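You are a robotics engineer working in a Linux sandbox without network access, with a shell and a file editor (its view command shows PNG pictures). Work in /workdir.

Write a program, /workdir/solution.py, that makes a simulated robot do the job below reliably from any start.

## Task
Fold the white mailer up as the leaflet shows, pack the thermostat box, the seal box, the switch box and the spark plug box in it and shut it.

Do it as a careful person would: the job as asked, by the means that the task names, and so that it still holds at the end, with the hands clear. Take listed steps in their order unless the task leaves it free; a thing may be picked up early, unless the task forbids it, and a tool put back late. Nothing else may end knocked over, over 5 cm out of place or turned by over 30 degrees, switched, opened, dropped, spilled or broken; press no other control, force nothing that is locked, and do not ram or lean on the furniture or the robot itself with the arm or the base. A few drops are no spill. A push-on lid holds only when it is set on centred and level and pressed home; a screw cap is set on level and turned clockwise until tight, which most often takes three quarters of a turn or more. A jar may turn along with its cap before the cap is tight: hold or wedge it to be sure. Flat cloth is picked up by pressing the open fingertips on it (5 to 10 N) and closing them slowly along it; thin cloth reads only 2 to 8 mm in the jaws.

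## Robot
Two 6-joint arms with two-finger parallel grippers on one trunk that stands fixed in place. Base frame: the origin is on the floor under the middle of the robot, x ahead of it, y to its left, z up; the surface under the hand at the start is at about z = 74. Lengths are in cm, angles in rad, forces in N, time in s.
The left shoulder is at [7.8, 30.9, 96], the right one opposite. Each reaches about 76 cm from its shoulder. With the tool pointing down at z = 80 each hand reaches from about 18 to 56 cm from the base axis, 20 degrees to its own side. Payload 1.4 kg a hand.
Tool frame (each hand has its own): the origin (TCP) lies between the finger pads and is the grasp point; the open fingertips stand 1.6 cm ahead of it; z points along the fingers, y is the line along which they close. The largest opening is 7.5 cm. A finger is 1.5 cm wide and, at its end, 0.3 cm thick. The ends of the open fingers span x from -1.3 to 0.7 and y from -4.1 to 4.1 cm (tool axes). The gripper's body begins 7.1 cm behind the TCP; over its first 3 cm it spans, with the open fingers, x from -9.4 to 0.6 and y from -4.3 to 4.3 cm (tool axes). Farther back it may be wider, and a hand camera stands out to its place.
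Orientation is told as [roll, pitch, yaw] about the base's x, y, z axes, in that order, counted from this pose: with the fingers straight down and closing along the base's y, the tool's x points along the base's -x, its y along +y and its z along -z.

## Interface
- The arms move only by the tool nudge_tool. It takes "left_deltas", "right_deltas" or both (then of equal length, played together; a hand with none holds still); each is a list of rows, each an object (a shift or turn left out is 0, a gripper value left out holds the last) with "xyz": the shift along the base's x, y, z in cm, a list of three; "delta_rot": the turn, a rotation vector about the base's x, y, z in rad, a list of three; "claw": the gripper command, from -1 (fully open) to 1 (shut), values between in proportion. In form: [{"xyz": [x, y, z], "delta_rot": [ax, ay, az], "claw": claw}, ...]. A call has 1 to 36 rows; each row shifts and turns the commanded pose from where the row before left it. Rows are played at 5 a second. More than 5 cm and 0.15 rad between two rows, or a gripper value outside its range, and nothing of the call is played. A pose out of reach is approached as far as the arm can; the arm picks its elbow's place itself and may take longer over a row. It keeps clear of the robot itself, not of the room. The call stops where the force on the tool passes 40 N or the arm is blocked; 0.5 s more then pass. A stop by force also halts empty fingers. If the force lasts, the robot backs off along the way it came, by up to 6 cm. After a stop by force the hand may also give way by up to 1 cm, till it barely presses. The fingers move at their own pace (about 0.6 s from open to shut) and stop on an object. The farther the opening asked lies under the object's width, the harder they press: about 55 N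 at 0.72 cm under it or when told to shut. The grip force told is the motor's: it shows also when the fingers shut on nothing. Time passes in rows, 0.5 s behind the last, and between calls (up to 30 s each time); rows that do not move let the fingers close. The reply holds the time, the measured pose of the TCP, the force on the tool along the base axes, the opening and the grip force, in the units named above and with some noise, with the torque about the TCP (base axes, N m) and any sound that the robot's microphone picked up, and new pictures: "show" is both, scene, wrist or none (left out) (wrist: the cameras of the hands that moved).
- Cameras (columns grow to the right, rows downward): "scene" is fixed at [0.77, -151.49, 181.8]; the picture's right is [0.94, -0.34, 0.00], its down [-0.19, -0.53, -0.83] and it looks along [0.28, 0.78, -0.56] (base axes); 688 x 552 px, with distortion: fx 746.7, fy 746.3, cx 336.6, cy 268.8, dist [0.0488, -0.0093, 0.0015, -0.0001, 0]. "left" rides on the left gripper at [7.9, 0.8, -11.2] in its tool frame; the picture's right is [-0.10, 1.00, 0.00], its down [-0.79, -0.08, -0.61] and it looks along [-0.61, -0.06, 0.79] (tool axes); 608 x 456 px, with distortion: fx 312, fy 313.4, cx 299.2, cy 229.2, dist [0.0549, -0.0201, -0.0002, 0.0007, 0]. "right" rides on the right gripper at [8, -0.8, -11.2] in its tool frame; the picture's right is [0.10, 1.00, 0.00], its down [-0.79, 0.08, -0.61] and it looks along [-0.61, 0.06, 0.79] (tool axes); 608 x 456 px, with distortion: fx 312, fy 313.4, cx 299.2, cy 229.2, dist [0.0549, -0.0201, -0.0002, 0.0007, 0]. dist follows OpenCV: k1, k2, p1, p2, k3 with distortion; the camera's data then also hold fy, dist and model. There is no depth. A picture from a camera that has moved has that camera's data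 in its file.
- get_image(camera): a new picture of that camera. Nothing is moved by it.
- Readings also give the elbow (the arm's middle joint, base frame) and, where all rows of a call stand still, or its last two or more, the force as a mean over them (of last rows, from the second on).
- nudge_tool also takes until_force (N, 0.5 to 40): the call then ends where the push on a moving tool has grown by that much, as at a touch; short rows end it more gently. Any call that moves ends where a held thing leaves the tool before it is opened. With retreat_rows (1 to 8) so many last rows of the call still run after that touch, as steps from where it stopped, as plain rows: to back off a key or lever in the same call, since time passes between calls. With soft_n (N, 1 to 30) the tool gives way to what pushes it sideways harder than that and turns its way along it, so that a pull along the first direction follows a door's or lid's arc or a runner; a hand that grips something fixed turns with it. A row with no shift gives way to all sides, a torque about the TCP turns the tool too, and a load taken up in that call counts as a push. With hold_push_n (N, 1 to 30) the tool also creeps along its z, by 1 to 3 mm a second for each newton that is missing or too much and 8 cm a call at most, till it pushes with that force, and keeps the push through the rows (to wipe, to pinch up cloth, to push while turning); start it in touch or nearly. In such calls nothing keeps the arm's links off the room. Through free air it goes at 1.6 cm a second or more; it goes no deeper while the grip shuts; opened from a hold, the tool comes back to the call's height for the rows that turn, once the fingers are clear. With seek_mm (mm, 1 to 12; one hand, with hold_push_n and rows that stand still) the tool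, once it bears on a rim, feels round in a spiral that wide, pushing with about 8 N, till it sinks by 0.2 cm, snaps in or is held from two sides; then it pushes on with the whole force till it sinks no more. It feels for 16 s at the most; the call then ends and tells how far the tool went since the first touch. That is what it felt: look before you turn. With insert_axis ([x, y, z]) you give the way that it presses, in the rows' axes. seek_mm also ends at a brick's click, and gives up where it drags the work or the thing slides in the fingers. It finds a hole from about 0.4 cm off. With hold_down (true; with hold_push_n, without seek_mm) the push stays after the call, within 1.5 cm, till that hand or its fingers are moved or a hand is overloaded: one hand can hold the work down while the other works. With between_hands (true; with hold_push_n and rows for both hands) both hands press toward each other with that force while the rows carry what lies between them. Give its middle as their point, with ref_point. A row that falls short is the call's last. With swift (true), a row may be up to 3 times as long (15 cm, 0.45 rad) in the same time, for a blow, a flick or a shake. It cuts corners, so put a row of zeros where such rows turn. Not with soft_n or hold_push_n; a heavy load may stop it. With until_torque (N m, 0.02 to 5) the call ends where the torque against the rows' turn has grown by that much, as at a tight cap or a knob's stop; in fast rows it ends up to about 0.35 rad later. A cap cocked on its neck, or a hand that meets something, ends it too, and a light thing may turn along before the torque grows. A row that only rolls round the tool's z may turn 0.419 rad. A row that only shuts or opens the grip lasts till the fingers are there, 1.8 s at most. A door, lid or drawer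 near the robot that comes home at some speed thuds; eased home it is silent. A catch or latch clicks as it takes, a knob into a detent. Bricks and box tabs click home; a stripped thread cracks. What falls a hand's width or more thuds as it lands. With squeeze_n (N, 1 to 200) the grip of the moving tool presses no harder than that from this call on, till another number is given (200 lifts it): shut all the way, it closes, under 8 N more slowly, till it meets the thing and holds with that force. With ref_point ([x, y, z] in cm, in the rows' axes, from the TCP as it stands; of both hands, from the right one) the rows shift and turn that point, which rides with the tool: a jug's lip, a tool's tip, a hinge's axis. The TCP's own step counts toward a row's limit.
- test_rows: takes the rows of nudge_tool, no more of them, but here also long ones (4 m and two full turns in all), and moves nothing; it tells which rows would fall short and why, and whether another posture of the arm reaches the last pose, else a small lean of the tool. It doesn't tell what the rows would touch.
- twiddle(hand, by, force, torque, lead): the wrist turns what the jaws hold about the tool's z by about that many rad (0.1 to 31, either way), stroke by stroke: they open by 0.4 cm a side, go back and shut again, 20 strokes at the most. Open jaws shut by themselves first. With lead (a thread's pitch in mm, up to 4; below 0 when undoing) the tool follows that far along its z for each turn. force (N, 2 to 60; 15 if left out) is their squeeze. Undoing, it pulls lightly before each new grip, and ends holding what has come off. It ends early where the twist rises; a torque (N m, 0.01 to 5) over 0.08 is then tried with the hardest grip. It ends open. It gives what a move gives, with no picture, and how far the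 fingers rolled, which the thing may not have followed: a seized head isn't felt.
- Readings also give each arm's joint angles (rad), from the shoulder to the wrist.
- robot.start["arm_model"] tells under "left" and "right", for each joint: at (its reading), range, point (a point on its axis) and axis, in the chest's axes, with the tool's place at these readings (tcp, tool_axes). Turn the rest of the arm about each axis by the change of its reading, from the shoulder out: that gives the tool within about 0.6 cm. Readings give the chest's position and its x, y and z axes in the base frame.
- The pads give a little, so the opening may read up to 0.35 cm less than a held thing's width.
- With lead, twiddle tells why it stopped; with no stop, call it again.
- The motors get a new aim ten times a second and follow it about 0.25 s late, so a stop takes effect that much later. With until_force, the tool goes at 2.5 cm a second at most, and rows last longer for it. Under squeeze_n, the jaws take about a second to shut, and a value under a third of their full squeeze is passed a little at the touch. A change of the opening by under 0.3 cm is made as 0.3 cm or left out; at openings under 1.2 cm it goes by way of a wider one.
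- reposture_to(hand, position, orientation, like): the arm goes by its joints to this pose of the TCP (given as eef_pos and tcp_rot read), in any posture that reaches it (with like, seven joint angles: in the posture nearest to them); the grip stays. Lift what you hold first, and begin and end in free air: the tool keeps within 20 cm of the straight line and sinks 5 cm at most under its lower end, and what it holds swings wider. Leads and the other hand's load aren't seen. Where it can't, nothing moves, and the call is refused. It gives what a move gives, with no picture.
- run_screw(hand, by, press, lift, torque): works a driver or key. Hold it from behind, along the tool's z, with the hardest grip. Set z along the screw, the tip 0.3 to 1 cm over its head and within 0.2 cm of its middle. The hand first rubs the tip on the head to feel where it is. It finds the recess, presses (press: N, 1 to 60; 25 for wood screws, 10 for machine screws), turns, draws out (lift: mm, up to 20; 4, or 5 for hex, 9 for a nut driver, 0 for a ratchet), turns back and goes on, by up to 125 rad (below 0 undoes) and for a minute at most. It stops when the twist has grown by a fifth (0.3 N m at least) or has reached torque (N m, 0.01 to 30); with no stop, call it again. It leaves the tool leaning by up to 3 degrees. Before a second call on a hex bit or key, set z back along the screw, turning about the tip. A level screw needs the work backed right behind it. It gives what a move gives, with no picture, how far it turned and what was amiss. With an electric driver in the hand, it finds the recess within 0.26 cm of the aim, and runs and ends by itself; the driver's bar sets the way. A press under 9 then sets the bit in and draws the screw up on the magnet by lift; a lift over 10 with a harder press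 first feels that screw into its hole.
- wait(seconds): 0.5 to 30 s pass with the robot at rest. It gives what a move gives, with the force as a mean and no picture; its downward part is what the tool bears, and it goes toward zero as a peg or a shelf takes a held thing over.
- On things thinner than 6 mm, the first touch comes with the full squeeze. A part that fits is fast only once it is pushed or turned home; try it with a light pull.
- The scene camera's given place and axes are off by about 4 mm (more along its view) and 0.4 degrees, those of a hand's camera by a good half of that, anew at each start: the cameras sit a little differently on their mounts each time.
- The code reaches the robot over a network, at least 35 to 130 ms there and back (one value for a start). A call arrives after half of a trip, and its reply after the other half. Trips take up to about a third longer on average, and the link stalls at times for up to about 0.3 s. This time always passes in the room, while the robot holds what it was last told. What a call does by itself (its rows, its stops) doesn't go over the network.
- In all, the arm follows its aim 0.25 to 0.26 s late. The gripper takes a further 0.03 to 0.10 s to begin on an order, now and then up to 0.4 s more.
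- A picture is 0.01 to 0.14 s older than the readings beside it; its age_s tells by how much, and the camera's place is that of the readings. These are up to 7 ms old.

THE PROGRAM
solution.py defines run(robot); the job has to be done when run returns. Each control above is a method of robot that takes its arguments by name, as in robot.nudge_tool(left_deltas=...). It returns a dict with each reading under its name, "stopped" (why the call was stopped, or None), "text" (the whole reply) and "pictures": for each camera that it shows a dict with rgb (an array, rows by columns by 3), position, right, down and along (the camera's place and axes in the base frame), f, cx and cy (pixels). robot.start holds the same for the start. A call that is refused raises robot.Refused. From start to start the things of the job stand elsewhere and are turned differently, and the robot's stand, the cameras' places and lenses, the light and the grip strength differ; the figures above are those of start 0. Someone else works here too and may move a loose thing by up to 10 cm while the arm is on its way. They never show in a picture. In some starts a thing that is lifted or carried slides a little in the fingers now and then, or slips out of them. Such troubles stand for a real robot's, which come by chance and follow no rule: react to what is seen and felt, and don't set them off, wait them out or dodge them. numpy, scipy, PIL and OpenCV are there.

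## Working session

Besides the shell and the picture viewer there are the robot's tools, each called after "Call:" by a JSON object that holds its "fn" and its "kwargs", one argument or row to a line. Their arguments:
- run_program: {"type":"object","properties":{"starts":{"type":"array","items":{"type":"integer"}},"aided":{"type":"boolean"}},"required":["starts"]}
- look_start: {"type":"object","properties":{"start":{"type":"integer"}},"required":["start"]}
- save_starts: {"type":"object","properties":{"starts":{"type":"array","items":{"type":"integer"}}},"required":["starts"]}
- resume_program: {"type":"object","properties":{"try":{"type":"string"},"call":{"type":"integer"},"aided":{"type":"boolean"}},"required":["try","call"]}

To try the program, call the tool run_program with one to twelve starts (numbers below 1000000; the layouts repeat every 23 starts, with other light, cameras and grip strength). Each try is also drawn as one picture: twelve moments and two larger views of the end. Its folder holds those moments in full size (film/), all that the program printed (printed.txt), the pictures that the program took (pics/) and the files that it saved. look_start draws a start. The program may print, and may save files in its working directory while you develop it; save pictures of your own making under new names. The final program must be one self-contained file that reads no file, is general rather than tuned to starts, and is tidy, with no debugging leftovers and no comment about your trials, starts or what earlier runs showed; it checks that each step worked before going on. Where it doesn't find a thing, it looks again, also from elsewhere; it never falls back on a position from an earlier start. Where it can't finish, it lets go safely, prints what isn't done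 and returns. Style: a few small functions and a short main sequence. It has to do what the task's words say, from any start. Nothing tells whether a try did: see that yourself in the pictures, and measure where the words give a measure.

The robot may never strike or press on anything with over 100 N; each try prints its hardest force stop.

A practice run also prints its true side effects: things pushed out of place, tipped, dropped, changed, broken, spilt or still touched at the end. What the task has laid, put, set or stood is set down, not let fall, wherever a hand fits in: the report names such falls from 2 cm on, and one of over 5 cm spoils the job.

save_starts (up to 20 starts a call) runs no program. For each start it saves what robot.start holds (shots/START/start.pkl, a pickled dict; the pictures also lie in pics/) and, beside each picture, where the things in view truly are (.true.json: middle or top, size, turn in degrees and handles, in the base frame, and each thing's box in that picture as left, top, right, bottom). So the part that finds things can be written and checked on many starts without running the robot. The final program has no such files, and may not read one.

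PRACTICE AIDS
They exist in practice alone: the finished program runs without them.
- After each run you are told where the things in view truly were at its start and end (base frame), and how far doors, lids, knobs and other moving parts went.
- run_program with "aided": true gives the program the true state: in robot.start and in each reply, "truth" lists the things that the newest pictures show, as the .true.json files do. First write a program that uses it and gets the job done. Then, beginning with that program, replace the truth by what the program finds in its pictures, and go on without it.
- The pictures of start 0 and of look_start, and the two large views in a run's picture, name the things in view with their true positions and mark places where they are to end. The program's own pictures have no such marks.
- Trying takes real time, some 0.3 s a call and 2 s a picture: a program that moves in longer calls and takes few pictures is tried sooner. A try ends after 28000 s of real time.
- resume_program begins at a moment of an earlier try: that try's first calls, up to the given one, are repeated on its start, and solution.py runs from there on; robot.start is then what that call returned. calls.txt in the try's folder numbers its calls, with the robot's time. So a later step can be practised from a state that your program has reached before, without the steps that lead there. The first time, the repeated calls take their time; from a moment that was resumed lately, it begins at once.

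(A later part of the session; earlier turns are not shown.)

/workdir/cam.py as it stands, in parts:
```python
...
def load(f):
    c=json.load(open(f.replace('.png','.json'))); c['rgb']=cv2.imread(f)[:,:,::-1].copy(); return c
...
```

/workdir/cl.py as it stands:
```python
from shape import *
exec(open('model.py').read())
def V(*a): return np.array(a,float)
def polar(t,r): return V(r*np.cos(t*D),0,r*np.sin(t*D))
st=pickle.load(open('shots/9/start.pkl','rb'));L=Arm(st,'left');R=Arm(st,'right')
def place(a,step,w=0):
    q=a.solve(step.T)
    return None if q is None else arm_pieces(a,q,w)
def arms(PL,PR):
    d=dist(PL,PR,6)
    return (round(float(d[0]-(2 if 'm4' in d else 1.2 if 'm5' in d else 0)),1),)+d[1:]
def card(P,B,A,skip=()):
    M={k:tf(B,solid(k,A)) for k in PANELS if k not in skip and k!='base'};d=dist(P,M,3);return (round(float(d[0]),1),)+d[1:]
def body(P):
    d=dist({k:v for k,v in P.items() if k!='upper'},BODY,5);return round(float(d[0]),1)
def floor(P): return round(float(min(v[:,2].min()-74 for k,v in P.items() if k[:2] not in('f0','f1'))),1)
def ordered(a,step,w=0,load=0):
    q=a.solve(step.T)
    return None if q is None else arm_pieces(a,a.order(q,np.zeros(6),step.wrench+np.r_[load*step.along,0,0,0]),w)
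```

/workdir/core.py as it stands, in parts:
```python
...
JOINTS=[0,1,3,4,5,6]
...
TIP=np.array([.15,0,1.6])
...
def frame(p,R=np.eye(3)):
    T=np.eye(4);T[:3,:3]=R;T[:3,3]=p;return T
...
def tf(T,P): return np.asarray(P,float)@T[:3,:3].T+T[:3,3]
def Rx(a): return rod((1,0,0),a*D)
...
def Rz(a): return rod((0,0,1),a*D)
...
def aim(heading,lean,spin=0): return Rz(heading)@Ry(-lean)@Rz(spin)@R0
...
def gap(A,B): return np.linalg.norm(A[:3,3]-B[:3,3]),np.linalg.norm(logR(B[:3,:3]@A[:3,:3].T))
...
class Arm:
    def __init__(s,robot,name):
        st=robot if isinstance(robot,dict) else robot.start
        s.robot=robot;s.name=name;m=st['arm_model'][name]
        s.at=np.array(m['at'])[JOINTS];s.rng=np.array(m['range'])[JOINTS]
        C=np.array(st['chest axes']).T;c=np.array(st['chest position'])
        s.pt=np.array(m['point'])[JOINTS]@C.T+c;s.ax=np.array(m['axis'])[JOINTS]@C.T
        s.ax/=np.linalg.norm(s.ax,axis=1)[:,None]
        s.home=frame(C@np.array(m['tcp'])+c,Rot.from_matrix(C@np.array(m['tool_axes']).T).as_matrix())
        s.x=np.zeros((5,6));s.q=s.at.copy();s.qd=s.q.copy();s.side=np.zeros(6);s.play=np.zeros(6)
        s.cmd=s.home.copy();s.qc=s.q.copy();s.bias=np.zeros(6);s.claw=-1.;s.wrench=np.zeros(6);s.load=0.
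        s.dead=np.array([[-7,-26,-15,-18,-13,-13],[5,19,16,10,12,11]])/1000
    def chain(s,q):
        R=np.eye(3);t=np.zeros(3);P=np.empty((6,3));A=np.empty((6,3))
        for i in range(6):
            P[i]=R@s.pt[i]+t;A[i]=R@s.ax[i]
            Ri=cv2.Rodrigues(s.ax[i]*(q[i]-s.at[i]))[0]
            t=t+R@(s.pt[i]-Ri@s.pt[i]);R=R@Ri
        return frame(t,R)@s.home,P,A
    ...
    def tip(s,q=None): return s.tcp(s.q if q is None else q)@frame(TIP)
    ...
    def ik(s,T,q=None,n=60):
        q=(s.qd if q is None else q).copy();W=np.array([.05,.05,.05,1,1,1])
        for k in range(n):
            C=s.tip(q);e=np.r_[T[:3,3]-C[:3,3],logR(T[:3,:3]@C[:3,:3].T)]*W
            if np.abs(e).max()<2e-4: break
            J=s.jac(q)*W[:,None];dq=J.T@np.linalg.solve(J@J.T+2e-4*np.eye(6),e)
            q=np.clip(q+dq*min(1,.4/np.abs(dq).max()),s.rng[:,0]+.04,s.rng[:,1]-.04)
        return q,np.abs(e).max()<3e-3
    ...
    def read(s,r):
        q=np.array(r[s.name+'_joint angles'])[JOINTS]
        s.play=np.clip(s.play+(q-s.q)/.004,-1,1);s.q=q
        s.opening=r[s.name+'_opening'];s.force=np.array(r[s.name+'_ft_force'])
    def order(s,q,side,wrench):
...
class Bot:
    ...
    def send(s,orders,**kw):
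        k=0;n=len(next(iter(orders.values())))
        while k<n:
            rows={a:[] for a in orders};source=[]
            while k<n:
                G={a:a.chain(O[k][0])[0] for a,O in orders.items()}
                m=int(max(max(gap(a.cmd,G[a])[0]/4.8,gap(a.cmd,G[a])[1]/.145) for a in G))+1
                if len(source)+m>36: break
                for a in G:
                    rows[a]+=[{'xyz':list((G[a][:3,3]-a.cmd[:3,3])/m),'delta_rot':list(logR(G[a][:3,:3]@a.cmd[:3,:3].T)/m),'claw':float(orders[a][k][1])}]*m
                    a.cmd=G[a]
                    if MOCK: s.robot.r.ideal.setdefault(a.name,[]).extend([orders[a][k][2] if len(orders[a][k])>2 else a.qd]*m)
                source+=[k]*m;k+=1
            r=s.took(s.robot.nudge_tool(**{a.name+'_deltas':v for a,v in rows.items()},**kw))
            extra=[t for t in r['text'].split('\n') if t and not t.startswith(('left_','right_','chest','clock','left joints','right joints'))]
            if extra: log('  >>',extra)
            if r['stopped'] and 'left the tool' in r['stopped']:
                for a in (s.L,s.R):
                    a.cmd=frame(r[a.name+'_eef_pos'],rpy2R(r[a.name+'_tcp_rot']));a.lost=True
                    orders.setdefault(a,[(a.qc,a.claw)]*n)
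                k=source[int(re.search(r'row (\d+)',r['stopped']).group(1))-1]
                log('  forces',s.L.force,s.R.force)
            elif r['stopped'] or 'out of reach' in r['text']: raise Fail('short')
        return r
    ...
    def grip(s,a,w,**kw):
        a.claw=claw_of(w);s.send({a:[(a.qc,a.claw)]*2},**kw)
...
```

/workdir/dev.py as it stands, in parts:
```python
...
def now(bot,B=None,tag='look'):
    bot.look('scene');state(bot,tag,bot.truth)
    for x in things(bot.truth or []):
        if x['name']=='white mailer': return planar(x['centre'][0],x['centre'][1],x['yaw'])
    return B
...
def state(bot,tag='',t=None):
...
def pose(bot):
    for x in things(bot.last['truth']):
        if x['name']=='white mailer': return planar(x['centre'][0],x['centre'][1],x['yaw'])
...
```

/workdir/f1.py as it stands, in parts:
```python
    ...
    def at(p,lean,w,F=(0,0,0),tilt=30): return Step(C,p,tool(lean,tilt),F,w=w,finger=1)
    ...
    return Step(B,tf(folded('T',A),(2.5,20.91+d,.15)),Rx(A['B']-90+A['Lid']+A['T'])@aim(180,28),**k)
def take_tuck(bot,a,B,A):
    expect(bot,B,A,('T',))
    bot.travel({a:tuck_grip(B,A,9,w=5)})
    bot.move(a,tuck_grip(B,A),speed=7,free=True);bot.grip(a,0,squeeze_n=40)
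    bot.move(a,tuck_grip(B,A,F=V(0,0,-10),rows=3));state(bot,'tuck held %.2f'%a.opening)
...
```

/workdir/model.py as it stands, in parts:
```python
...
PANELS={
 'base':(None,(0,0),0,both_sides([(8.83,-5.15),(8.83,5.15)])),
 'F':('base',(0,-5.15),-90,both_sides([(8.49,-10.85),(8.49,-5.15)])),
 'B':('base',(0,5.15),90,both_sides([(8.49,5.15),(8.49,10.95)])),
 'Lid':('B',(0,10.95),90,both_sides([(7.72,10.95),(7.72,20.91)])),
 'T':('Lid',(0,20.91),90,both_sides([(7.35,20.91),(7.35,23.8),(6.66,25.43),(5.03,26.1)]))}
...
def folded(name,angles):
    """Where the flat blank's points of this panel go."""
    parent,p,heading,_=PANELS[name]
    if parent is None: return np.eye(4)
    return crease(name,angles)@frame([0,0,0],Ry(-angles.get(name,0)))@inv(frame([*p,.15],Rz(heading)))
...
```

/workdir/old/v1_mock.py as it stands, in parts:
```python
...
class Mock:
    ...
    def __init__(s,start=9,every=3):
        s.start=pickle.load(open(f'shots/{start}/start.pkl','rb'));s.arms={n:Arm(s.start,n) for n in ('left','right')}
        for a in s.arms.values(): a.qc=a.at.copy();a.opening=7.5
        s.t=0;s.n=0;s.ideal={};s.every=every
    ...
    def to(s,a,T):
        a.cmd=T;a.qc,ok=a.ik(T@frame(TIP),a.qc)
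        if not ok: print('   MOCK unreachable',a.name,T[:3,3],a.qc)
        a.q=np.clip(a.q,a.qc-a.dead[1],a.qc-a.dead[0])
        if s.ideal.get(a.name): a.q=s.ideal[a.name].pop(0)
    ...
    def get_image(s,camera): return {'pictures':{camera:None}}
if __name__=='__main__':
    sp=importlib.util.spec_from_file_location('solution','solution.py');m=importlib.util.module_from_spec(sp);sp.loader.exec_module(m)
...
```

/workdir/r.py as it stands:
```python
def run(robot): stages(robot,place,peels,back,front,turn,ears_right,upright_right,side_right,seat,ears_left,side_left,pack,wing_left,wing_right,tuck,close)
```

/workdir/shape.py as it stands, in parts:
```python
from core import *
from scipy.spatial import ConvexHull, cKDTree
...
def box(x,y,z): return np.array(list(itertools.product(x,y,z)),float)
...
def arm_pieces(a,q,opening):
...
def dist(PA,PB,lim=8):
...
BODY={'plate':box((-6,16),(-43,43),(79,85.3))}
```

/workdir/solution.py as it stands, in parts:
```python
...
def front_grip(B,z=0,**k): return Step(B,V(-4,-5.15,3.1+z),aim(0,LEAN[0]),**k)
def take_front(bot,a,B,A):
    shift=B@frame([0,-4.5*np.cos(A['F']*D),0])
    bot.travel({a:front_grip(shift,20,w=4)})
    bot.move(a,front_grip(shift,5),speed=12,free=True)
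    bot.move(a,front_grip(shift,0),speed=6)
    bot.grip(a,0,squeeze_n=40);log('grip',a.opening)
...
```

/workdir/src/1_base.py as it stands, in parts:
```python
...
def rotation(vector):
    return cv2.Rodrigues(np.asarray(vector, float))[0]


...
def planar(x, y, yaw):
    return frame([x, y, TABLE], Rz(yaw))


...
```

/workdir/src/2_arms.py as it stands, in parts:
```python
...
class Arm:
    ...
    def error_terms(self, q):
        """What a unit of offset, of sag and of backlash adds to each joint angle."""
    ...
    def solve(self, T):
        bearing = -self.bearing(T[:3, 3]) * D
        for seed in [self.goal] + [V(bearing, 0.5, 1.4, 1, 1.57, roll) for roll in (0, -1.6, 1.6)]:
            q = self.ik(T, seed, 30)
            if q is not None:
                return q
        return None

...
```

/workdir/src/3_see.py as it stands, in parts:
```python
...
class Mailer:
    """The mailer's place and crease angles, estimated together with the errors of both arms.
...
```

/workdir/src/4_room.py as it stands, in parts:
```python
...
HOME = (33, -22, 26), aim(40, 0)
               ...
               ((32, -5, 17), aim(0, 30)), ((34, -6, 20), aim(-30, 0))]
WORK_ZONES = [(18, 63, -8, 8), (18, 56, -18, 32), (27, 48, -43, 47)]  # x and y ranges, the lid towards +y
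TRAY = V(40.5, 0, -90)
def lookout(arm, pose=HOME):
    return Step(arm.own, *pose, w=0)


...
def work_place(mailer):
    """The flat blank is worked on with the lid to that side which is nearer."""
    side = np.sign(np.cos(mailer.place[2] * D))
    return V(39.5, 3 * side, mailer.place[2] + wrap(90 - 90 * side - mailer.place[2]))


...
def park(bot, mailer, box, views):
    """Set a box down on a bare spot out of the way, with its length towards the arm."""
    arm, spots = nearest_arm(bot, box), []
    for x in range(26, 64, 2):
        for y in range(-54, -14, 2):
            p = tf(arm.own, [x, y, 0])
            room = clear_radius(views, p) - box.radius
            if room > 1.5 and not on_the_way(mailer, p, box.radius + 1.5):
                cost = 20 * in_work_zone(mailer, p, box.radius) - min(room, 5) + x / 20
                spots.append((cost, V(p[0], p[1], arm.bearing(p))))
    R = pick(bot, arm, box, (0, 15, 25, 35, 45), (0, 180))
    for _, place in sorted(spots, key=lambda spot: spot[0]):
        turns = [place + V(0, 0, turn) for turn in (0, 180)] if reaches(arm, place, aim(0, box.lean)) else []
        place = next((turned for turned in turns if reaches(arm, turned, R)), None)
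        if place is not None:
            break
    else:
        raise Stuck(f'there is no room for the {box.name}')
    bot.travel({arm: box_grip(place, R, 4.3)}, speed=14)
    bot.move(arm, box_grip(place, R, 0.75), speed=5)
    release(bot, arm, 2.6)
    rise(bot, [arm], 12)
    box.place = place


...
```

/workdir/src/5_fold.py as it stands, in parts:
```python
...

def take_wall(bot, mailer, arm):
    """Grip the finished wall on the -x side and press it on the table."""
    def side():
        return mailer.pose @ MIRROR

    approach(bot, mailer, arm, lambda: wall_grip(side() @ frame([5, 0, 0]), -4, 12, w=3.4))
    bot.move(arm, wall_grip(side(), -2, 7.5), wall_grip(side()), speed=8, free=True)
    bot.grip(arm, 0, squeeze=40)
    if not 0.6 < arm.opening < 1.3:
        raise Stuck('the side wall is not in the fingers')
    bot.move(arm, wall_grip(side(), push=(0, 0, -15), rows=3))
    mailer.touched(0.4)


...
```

```bash
cd /workdir; mv core.py model.py moves.py f1.py f2.py dev.py vis.py cl.py r.py t1.py old/ 2>/dev/null
cat src/[1-7]*.py > /dev/null
cat > build <<'EOF'
#!/bin/bash
# ./build            -> prog.py only;  ./build final -> solution.py;  [CK=...] [STOP=name] ./build dev -> solution.py with dev wrapper
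python3 - <<'PY'
import glob
open('prog.py','w').write('\n\n\n'.join(open(f).read().strip('\n') for f in sorted(glob.glob('src/[1-9]*.py')))+'\n')
PY
python3 -m py_compile prog.py || exit 1
[ "$1" = final ] && cp prog.py solution.py
if [ "$1" = dev ]; then cat prog.py dev.py $EXTRA > solution.py; echo "STOP='$STOP'" >> solution.py
python3 - <<'PY'
import os,pickle,base64,zlib
cks=os.environ.get('CK','').split()
if cks:
    ck=pickle.load(open(cks[0],'rb'));print('call',ck['n'])
    open('solution.py','a').write("RESUME='%s'\n"%base64.b64encode(zlib.compress(pickle.dumps(ck))).decode())
PY
python3 -m py_compile solution.py; fi
EOF
chmod +x build; ./build; wc prog.py
sed -i 's/^from core import \*/from prog import */' shape.py
cat > mock.py <<'EOF'
import sys,pickle,json,glob,os
import prog
from shape import *
np.set_printoptions(precision=1,suppress=True,linewidth=200)
def truth(n):
    T={}
    for f in sorted(glob.glob(f'shots/{n}/pics/*.true.json')):
        for t in json.load(open(f))['things']:
            if 'now' not in t and 'centre' in t: T[t['name']]=t
    return T
def block(c,size,yaw): return tf(frame(c,Rz(yaw)),box((-.5,.5),(-.5,.5),(-.5,.5))*size)
class Mock:
    class Refused(Exception): pass
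    def __init__(s,start,every=3):
        s.start=pickle.load(open(f'shots/{start}/start.pkl','rb'));s.arms={n:Arm(s.start,n) for n in ('left','right')}
        for a in s.arms.values(): a.qc=a.at.copy()
        s.t=0;s.n=0;s.every=every;s.T=truth(start);s.low=[];s.pics=0;s.last=None
        s.others={k:block(t['centre'],t['size'],t['yaw']) for k,t in s.T.items() if not k.endswith((' box','mailer')) and 'size' in t}
    def reply(s):
        r=dict(stopped=None,text='heard: click',clock=s.t,pictures={});w=[x[0] for x in s.stack()]
        for n,a in s.arms.items():
            q=np.zeros(7);q[JOINTS]=a.q;r[n+'_joint angles']=list(q);o=a.opening
            if o<.1:
                if 'pick' in w: o=s.local('pick','box').size[1]
                if {'take_front','take_tuck'}&set(w): o=.25
                if 'take_wall' in w: o=.9
            if 'peel' in w: o=max(o,5.5)
            if o!=a.opening and s.moved==n and 'pick' in w: a.floor=o
            if 'release' in w and s.moved==n: a.floor=0
            if getattr(a,'floor',0): o=a.opening=max(a.opening,a.floor)
            r[n+'_opening']=o
        return r
    def to(s,a,T):
        a.command=T;a.errors=np.zeros((4,6));q=a.ik(T@frame(TIP),a.qc)
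        if q is None: s.say('unreachable',a.name,T[:3,3])
        else: a.qc=q
        if a.ideal: a.q=a.ideal.pop(0)
    def say(s,*a):
        o=' '.join(map(str,('  ',[f'{n}:{l}' for n,l in s.stack()][::-1])+a)).replace("'",'')
        print(o)
    def check(s,worst):
        P={n:arm_pieces(a,a.qc,a.opening) for n,a in s.arms.items()}
        d=dist(P['left'],P['right'],3)
        if d[1]:
            m=d[0]-(2 if 'm4' in d else 1.2 if 'm5' in d else 0)
            if m<worst.get('arms',(.8,))[0]: worst['arms']=(round(float(m),1),)+d[1:]
        w=[x[0] for x in s.stack()];travel=s.local('travel','goals') is not None
        M=s.mailer;pl=folded(M.angle)
        panels={k:tf(M.pose@pl[k],[(x,y,z) for x,y in PANELS[k][3] for z in (0,.3)]) for k in PANELS}
        boxes={b.name[:6]:block([*b.place[:2],74+b.size[2]/2],b.size,b.place[2]) for b in s.boxes if b.place[0] and not getattr(b,'gone',0)}
        for n,a in s.arms.items():
            if n not in s.active: continue
            errors=s.bot.arms[n=='right'].errors;a.errors=errors
            q=a.q+(errors[:3]*a.error_terms(a.q)).sum(0)
            H=arm_pieces(a,q,a.opening)
            if not {'position','survey','pack'}&set(w):
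                for v in H.values():
                    if v[:,2].min()<77.4: s.low.append((w[-1],v[v[:,2]<77.4][:,:2]))
            if min(v[:,2].min() for v in H.values())<108:
                hard={k:v for k,v in H.items() if travel or k[0]!='f' or k=='fore'}
                for name,things,parts,lim in (('',panels if travel or 'ALL' in os.environ else {},hard,.7),('',s.others,H,1),('',boxes,{k:v for k,v in H.items() if k[0]!='f' or not {'pick','park'}&set(w)},.4)):
                    for pn,pv in things.items():
                        d=dist(parts,{pn:pv},lim)
                        if d[1] and d[0]<worst.get(n[0]+' '+pn,(9,))[0]: worst[n[0]+' '+pn]=(round(float(d[0]),1),d[1])
            del P[n]['upper'];d=dist(P[n],BODY,1.2)
            if d[1] and d[0]<worst.get(n+' body',(9,))[0]: worst[n+' body']=(round(float(d[0]),1),d[1])
            z,k=min((v[:,2].min()-74,k) for k,v in H.items() if k[:2] not in('f0','f1'))
            if a.tip(a.q)[2,3]>73.6 and z<worst.get(n+' table',(.4,))[0]: worst[n+' table']=(round(float(z),1),k)
    def frames(s):
        f=sys._getframe()
        while f:
            if f.f_code.co_filename.endswith('prog.py'): yield f
            f=f.f_back
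    def local(s,fn,name): return next((f.f_locals.get(name) for f in s.frames() if f.f_code.co_name==fn),None)
    def stack(s): return [(f.f_code.co_name,f.f_lineno) for f in s.frames() if f.f_code.co_name not in('send','move','travel','both','play','run','attempt','firmly')]
    def nudge_tool(s,left_deltas=None,right_deltas=None,**kw):
        w={};n=len(left_deltas or right_deltas);s.n+=1;s.moved='left' if left_deltas else 'right'
        s.active=[k for k,r in (('left',left_deltas),('right',right_deltas)) if r]
        for k in range(n):
            for a,rows in ((s.arms['left'],left_deltas),(s.arms['right'],right_deltas)):
                if rows:
                    r=rows[k];s.to(a,frame(a.command[:3,3]+r['xyz'],rotation(r['delta_rot'])@a.command[:3,:3]));a.opening=max((1-r['claw'])*3.75,getattr(a,'floor',0))
                    if s.local('release','by'): a.opening=(1-r['claw'])*3.75
            if s.every and (n-1-k)%s.every==0: s.check(w)
        s.t+=n*.2+.6
        if w: s.say(w)
        return s.reply()
    def wait(s,seconds): s.t+=seconds;return s.reply()
def simulate(start,every=3,stop=None):
    r=Mock(start,every);bot=Bot(r);r.bot=bot;r.mailer=mailer=Mailer(bot.arms);steps=job(bot);r.boxes=steps[1][2]
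    t=r.T['white mailer'];mailer.state[48:51]=[*t['centre'][:2],t['yaw']]
    for b in r.boxes: t=r.T[b.name];b.place=V(*t['centre'][:2],t['yaw'])
    def view(s,arm): r.pics+=1;return None
    Bot.view=view;Mailer.update=lambda s,v,anywhere=False:True;Mailer.judge=lambda *a:None
    Box.find=lambda s,views:not getattr(s,'gone',0)
    Box.patches=lambda s,v,h:[mailer.pose[:3,3]]
    def rel(bot,arm,by=1.1):
        b=r.local('pack','box');bot.carrying=False
        if b: b.gone=1
        if r.local('park','box'): b=r.local('park','box');print('   park',b.name,b.place,'->',r.local('park','place'))
        r.arms[arm.name].floor=0;bot.grip(arm,min(OPEN,arm.opening+by))
    prog.release=rel
    def clear(views,p):
        pl=folded({});things=list(r.others.values())+[block([*b.place[:2],75],b.size,b.place[2]) for b in r.boxes]+[tf(mailer.pose,[(x,y,0) for x,y in PANELS[k][3]]) for k in PANELS]
        d=min(-cv2.pointPolygonTest(cv2.convexHull(np.float32(v[:,:2])),(float(p[0]),float(p[1])),True) for v in things)
        return min(d-.5,p[0]-(33 if start%23 in(14,18) else 26),51-p[1],p[1]+55,11.5)
    prog.clear_radius=clear
    for a in r.arms.values(): a.ideal=[]
    order=Arm.order.__dict__.get('orig',Arm.order);memo={}
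    def noting(s,q,wrench): o=order(s,q,wrench);memo[o.tobytes()]=q;return o
    noting.orig=order;Arm.order=noting
    send=Bot.send.__dict__.get('orig',Bot.send)
    def sending(s,orders,**kw):
        T={a:a.command for a in orders}
        for k in range(len(next(iter(orders.values())))):
            P={a:a.chain(O[k][0])[0] for a,O in orders.items()};parts=1+int(max(np.max(V(*gap(T[a],P[a]))/V(4.8,.145)) for a in P));T=P
            for a,O in orders.items(): r.arms[a.name].ideal+=[memo.get(O[k][0].tobytes(),a.goal)]*parts
        return send(s,orders,**kw)
    sending.orig=send;Bot.send=sending
    Arm.learn_friction=lambda s:None
    for name,fn,*args in steps:
        try: ok=fn(bot,mailer,*args)
        except Stuck as e:
            import traceback;print('FAIL',name,e,[f'{f.name}:{f.lineno}' for f in traceback.extract_tb(e.__traceback__)][1:]);break
        if ok is False: print('   not ok',name)
        if stop and stop in name: break
    print('start',start,'time',round(r.t),'calls',r.n,'pics',r.pics,'place',mailer.place)
    return r
if __name__=='__main__':
    for n in sys.argv[1].split(','): simulate(int(n),int(os.environ.get('EVERY',3)),sys.argv[2] if len(sys.argv)>2 else None)
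EOF
time python3 mock.py 9 2>&1 | cut -c1-220 | uniq | head -70
```

```text
 1456  8234 64226 prog.py
FAIL find the mailer a pose is out of reach ['survey:809', 'travel:327']
start 9 time 14 calls 5 pics 6 place [ 39.4  -4.5 -91. ]
real	0m0.992s
user	0m1.036s
sys	0m0.061s
```

```bash
cd /workdir; cat > t1.py <<'EOF'
from prog import *
import pickle
np.set_printoptions(precision=2,suppress=True,linewidth=200)
st=pickle.load(open('shots/9/start.pkl','rb'))
for n in ('left','right'):
    a=Arm(st,n);print(a.low,a.high)
    for pose in LOOKOUTS+SIDE_VIEWS+CALIBRATION:
        print(n,pose[0],a.solve(lookout(a,pose).T))
EOF
python3 t1.py
```

```text
[-2.58 -1.54  0.03 -1.54  0.03 -2.06] [3.02 2.06 3.05 1.54 3.11 2.06]
left (33, -22, 26) [ 0.34  0.21  1.45  1.48  1.57 -0.35]
left (30, -16, 30) None
left (42, -28, 26) None
left (28, -36, 24) [-0.24  0.    1.76  1.38  1.57 -0.15]
left (38, -22, 24) [0.15 0.35 1.35 1.44 1.57 0.76]
left (33, -14, 20) [0.53 0.34 1.52 1.28 1.57 0.01]
left (42, -16, 18) [ 0.48  0.5   1.38  1.27  1.57 -1.26]
left (40, -25, 14) [-0.14  0.38  1.8   1.1   0.79 -1.76]
left (38, -14, 12) [0.03 0.55 1.89 0.67 0.61 0.05]
left (38, -8, 16) None
left (32, -5, 17) [0.88 0.13 1.92 0.73 1.97 0.81]
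left (34, -6, 20) [0.6  0.45 1.37 1.32 1.57 1.12]
[-2.58 -1.54  0.03 -1.54  0.03 -2.06] [3.02 2.06 3.05 1.54 3.11 2.06]
right (33, -22, 26) [ 0.34  0.21  1.45  1.48  1.57 -0.35]
right (30, -16, 30) None
right (42, -28, 26) None
right (28, -36, 24) [-0.24  0.    1.76  1.38  1.57 -0.15]
right (38, -22, 24) [0.15 0.35 1.35 1.44 1.57 0.76]
right (33, -14, 20) [0.53 0.34 1.52 1.28 1.57 0.01]
right (42, -16, 18) [ 0.48  0.5   1.38  1.27  1.57 -1.26]
right (40, -25, 14) [-0.14  0.38  1.8   1.1   0.79 -1.76]
right (38, -14, 12) [0.03 0.55 1.88 0.67 0.61 0.05]
right (38, -8, 16) None
right (32, -5, 17) [0.88 0.13 1.92 0.73 1.97 0.8 ]
right (34, -6, 20) [0.6  0.45 1.37 1.32 1.57 1.12]
```

```bash
cd /workdir; python3 - <<'EOF'
p='/workdir/src/4_room.py';s=open(p).read()
a=s.index('HOME =');b=s.index('WORK_ZONES')
s=s[:a]+'''HOME = (34, -22, 25), aim(40, 5)
LOOKOUTS = [HOME, ((32, -16, 28), aim(10, 12)), ((42, -28, 24), aim(80, 0) @ Rx(8))]
SIDE_VIEWS = [((28, -36, 23), aim(-5, 0)), ((38, -22, 23), aim(-35, 0))]
CALIBRATION = [((33, -14, 20), aim(30, 0)), ((42, -16, 18), aim(100, 0)), ((40, -25, 14), aim(90, 45)),
               ((38, -14, 12), aim(90, 55, -90)), ((36, -8, 12), aim(0, 30)), ((36, -8, 14), aim(90, 28)),
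               ((34, -6, 20), aim(-30, 0))]
'''+s[b:]
open(p,'w').write(s)
EOF
./build; python3 t1.py | grep right; time python3 mock.py 9 2>&1 | cut -c1-220 | uniq | head -70
```

```text
right (34, -22, 25) [ 0.32  0.16  1.54  1.36  1.54 -0.38]
right (32, -16, 28) [0.49 0.08 1.5  1.36 1.63 0.31]
right (42, -28, 24) [ 0.2   0.26  1.47  1.28  1.62 -1.2 ]
right (28, -36, 23) [-0.24  0.    1.8   1.34  1.57 -0.15]
right (38, -22, 23) [0.15 0.35 1.39 1.4  1.57 0.76]
right (33, -14, 20) [0.53 0.34 1.52 1.28 1.57 0.01]
right (42, -16, 18) [ 0.48  0.5   1.38  1.27  1.57 -1.26]
right (40, -25, 14) [-0.14  0.38  1.8   1.1   0.79 -1.76]
right (38, -14, 12) [0.03 0.55 1.88 0.67 0.61 0.05]
right (36, -8, 12) [0.73 0.21 2.05 0.47 1.91 0.65]
right (36, -8, 14) [ 0.53  0.26  1.87  0.74  1.15 -0.99]
right (34, -6, 20) [0.6  0.45 1.37 1.32 1.57 1.12]
   park switch box [ 40.7 -30.8  60. ] -> [ 52.  -36.   -7.4]
FAIL make room a pose is out of reach ['position:978', 'make_room:943', 'park:932', 'rise:779', 'both:361', 'plan:355']
start 9 time 75 calls 26 pics 21 place [ 39.4  -4.5 -91. ]
real	0m6.066s
user	0m6.205s
sys	0m0.029s
```

```bash
cd /workdir; sed -i 's/    rise(bot, \[arm\], 12)/    rise(bot, [arm], 9)/' src/4_room.py; ./build; time python3 mock.py 9 2>&1 | cut -c1-220 | uniq | head -70
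```

```text
   park switch box [ 40.7 -30.8  60. ] -> [ 52.  -36.   -7.4]
   park thermostat box [ 35.1  28.5 165. ] -> [ 52.   22.  170.1]
   park spark plug box [ 45.7 -41.7 151. ] -> [ 34.  -46.  150.2]
   park spark plug box [ 34.  -46.  150.2] -> [ 40.  -38.  166.7]
   park spark plug box [ 40.  -38.  166.7] -> [ 34.  -46.  150.2]
   park spark plug box [ 34.  -46.  150.2] -> [ 40.  -38.  166.7]
   park spark plug box [ 40.  -38.  166.7] -> [ 34.  -46.  150.2]
   park spark plug box [ 34.  -46.  150.2] -> [ 40.  -38.  166.7]
   park spark plug box [ 40.  -38.  166.7] -> [ 34.  -46.  150.2]
FAIL make room the boxes are in the way ['position:983', 'make_room:944']
start 9 time 254 calls 116 pics 75 place [  39.5   -3.  -179. ]
real	0m34.936s
user	0m34.974s
sys	0m0.049s
```

```bash
cd /workdir; cat > t2.py <<'EOF'
import mock,prog,pickle
from mock import *
def make_room(bot,mailer,boxes,h):
    for b,p in zip(boxes,((54,24,0),(54,-24,0),(54,36,0),(54,-36,0))): b.place=V(*p)
prog.make_room=make_room
n=int(sys.argv[1]);r=simulate(n,int(os.environ.get('EVERY',2)))
pickle.dump(r.low,open('/tmp/low%d.pkl'%n,'wb'))
EOF
time python3 t2.py 0 2>&1 | cut -c1-200 | uniq | head -70
```

```text
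   [pack:1279, approach:797] {l +wing: (0.6, f1-1)}
   [pack:1279, approach:797] {r +wing: (0.7, f1+1)}
   [fold_tuck:1343, brace:1333] unreachable right [ 48.  -17.4  83. ]
   [shut:1378, brace:1333] unreachable right [ 48.  -17.4  83.1]
start 0 time 619 calls 282 pics 92 place [ 40.5   0.  -90. ]
real	0m20.868s
user	0m20.950s
sys	0m0.074s
```

```bash
cd /workdir; cat > t3.py <<'EOF'
from mock import *
low=pickle.load(open('/tmp/low0.pkl','rb'))
S=4
def px(p): return np.int32(np.c_[(65-p[:,1])*S,(85-p[:,0])*S])
ims=[]
for n in range(23):
    im=np.full((70*S,130*S,3),255,np.uint8);T=truth(n);t=T['white mailer'];M=Mailer([]) 
    M.state[48:51]=[*t['centre'][:2],t['yaw']];W=work_place(M);sg=np.sign(W[1])
    for u in np.linspace(0,1,20):
        for k in PANELS: cv2.fillConvexPoly(im,px(tf(planar(*(M.place+u*(W-M.place))),[(x,y,0) for x,y in PANELS[k][3]])),(215,215,215))
    for w,v in low: cv2.fillConvexPoly(im,cv2.convexHull(px(v*[1,sg])),(170,220,255))
    for k in PANELS: cv2.polylines(im,[px(tf(M.pose,[(x,y,0) for x,y in PANELS[k][3]]))],True,(0,0,0))
    for k,t in T.items():
        if 'size' in t and k!='white mailer': cv2.fillConvexPoly(im,cv2.convexHull(px(block(t['centre'],t['size'],t['yaw']))),(200,60,0) if k.endswith(' box') else (0,0,200))
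    for x in range(20,85,10): cv2.line(im,(0,(85-x)*S),(6,(85-x)*S),0)
    for y in range(-60,61,10): cv2.line(im,((65-y)*S,70*S-6),((65-y)*S,70*S),0)
    cv2.putText(im,str(n),(8,20),0,.7,0);im[0]=0;im[:,0]=0;ims.append(im)
ims.append(ims[0]*0)
cv2.imwrite('/tmp/a.png',np.vstack([np.hstack(ims[i:i+4]) for i in range(0,24,4)]))
for w in dict.fromkeys(w for w,v in low):
    P=np.vstack([v for k,v in low if k==w]);print(w,P.min(0),P.max(0))
P=np.vstack([v for k,v in low])
for y in range(-48,50,4):
    m=(P[:,1]>=y)&(P[:,1]<y+4)
    if m.any(): print(y,round(P[m,0].min()),round(P[m,0].max()),end=' | ')
EOF
python3 t3.py
```

```text
fold_back [ 36.2 -12. ] [48.2 43.4]
fold_front [ 37.  -22.3] [49.6  5.2]
fold_side [ 30.9 -36. ] [49.3 36. ]
fold_tuck [ 45.8 -10.8] [49.8  0.3]
shut [ 45.6 -10.8] [49.8  0.4]
-36 33 48 | -32 32 48 | -28 33 48 | -24 31 49 | -20 31 50 | -16 33 50 | -12 38 50 | -8 35 50 | -4 33 50 | 0 33 47 | 4 34 44 | 8 38 49 | 12 33 49 | 16 31 49 | 20 31 47 | 24 33 48 | 28 32 48 | 32 33 48 | 36 33 47 | 40 36 46 | 
```

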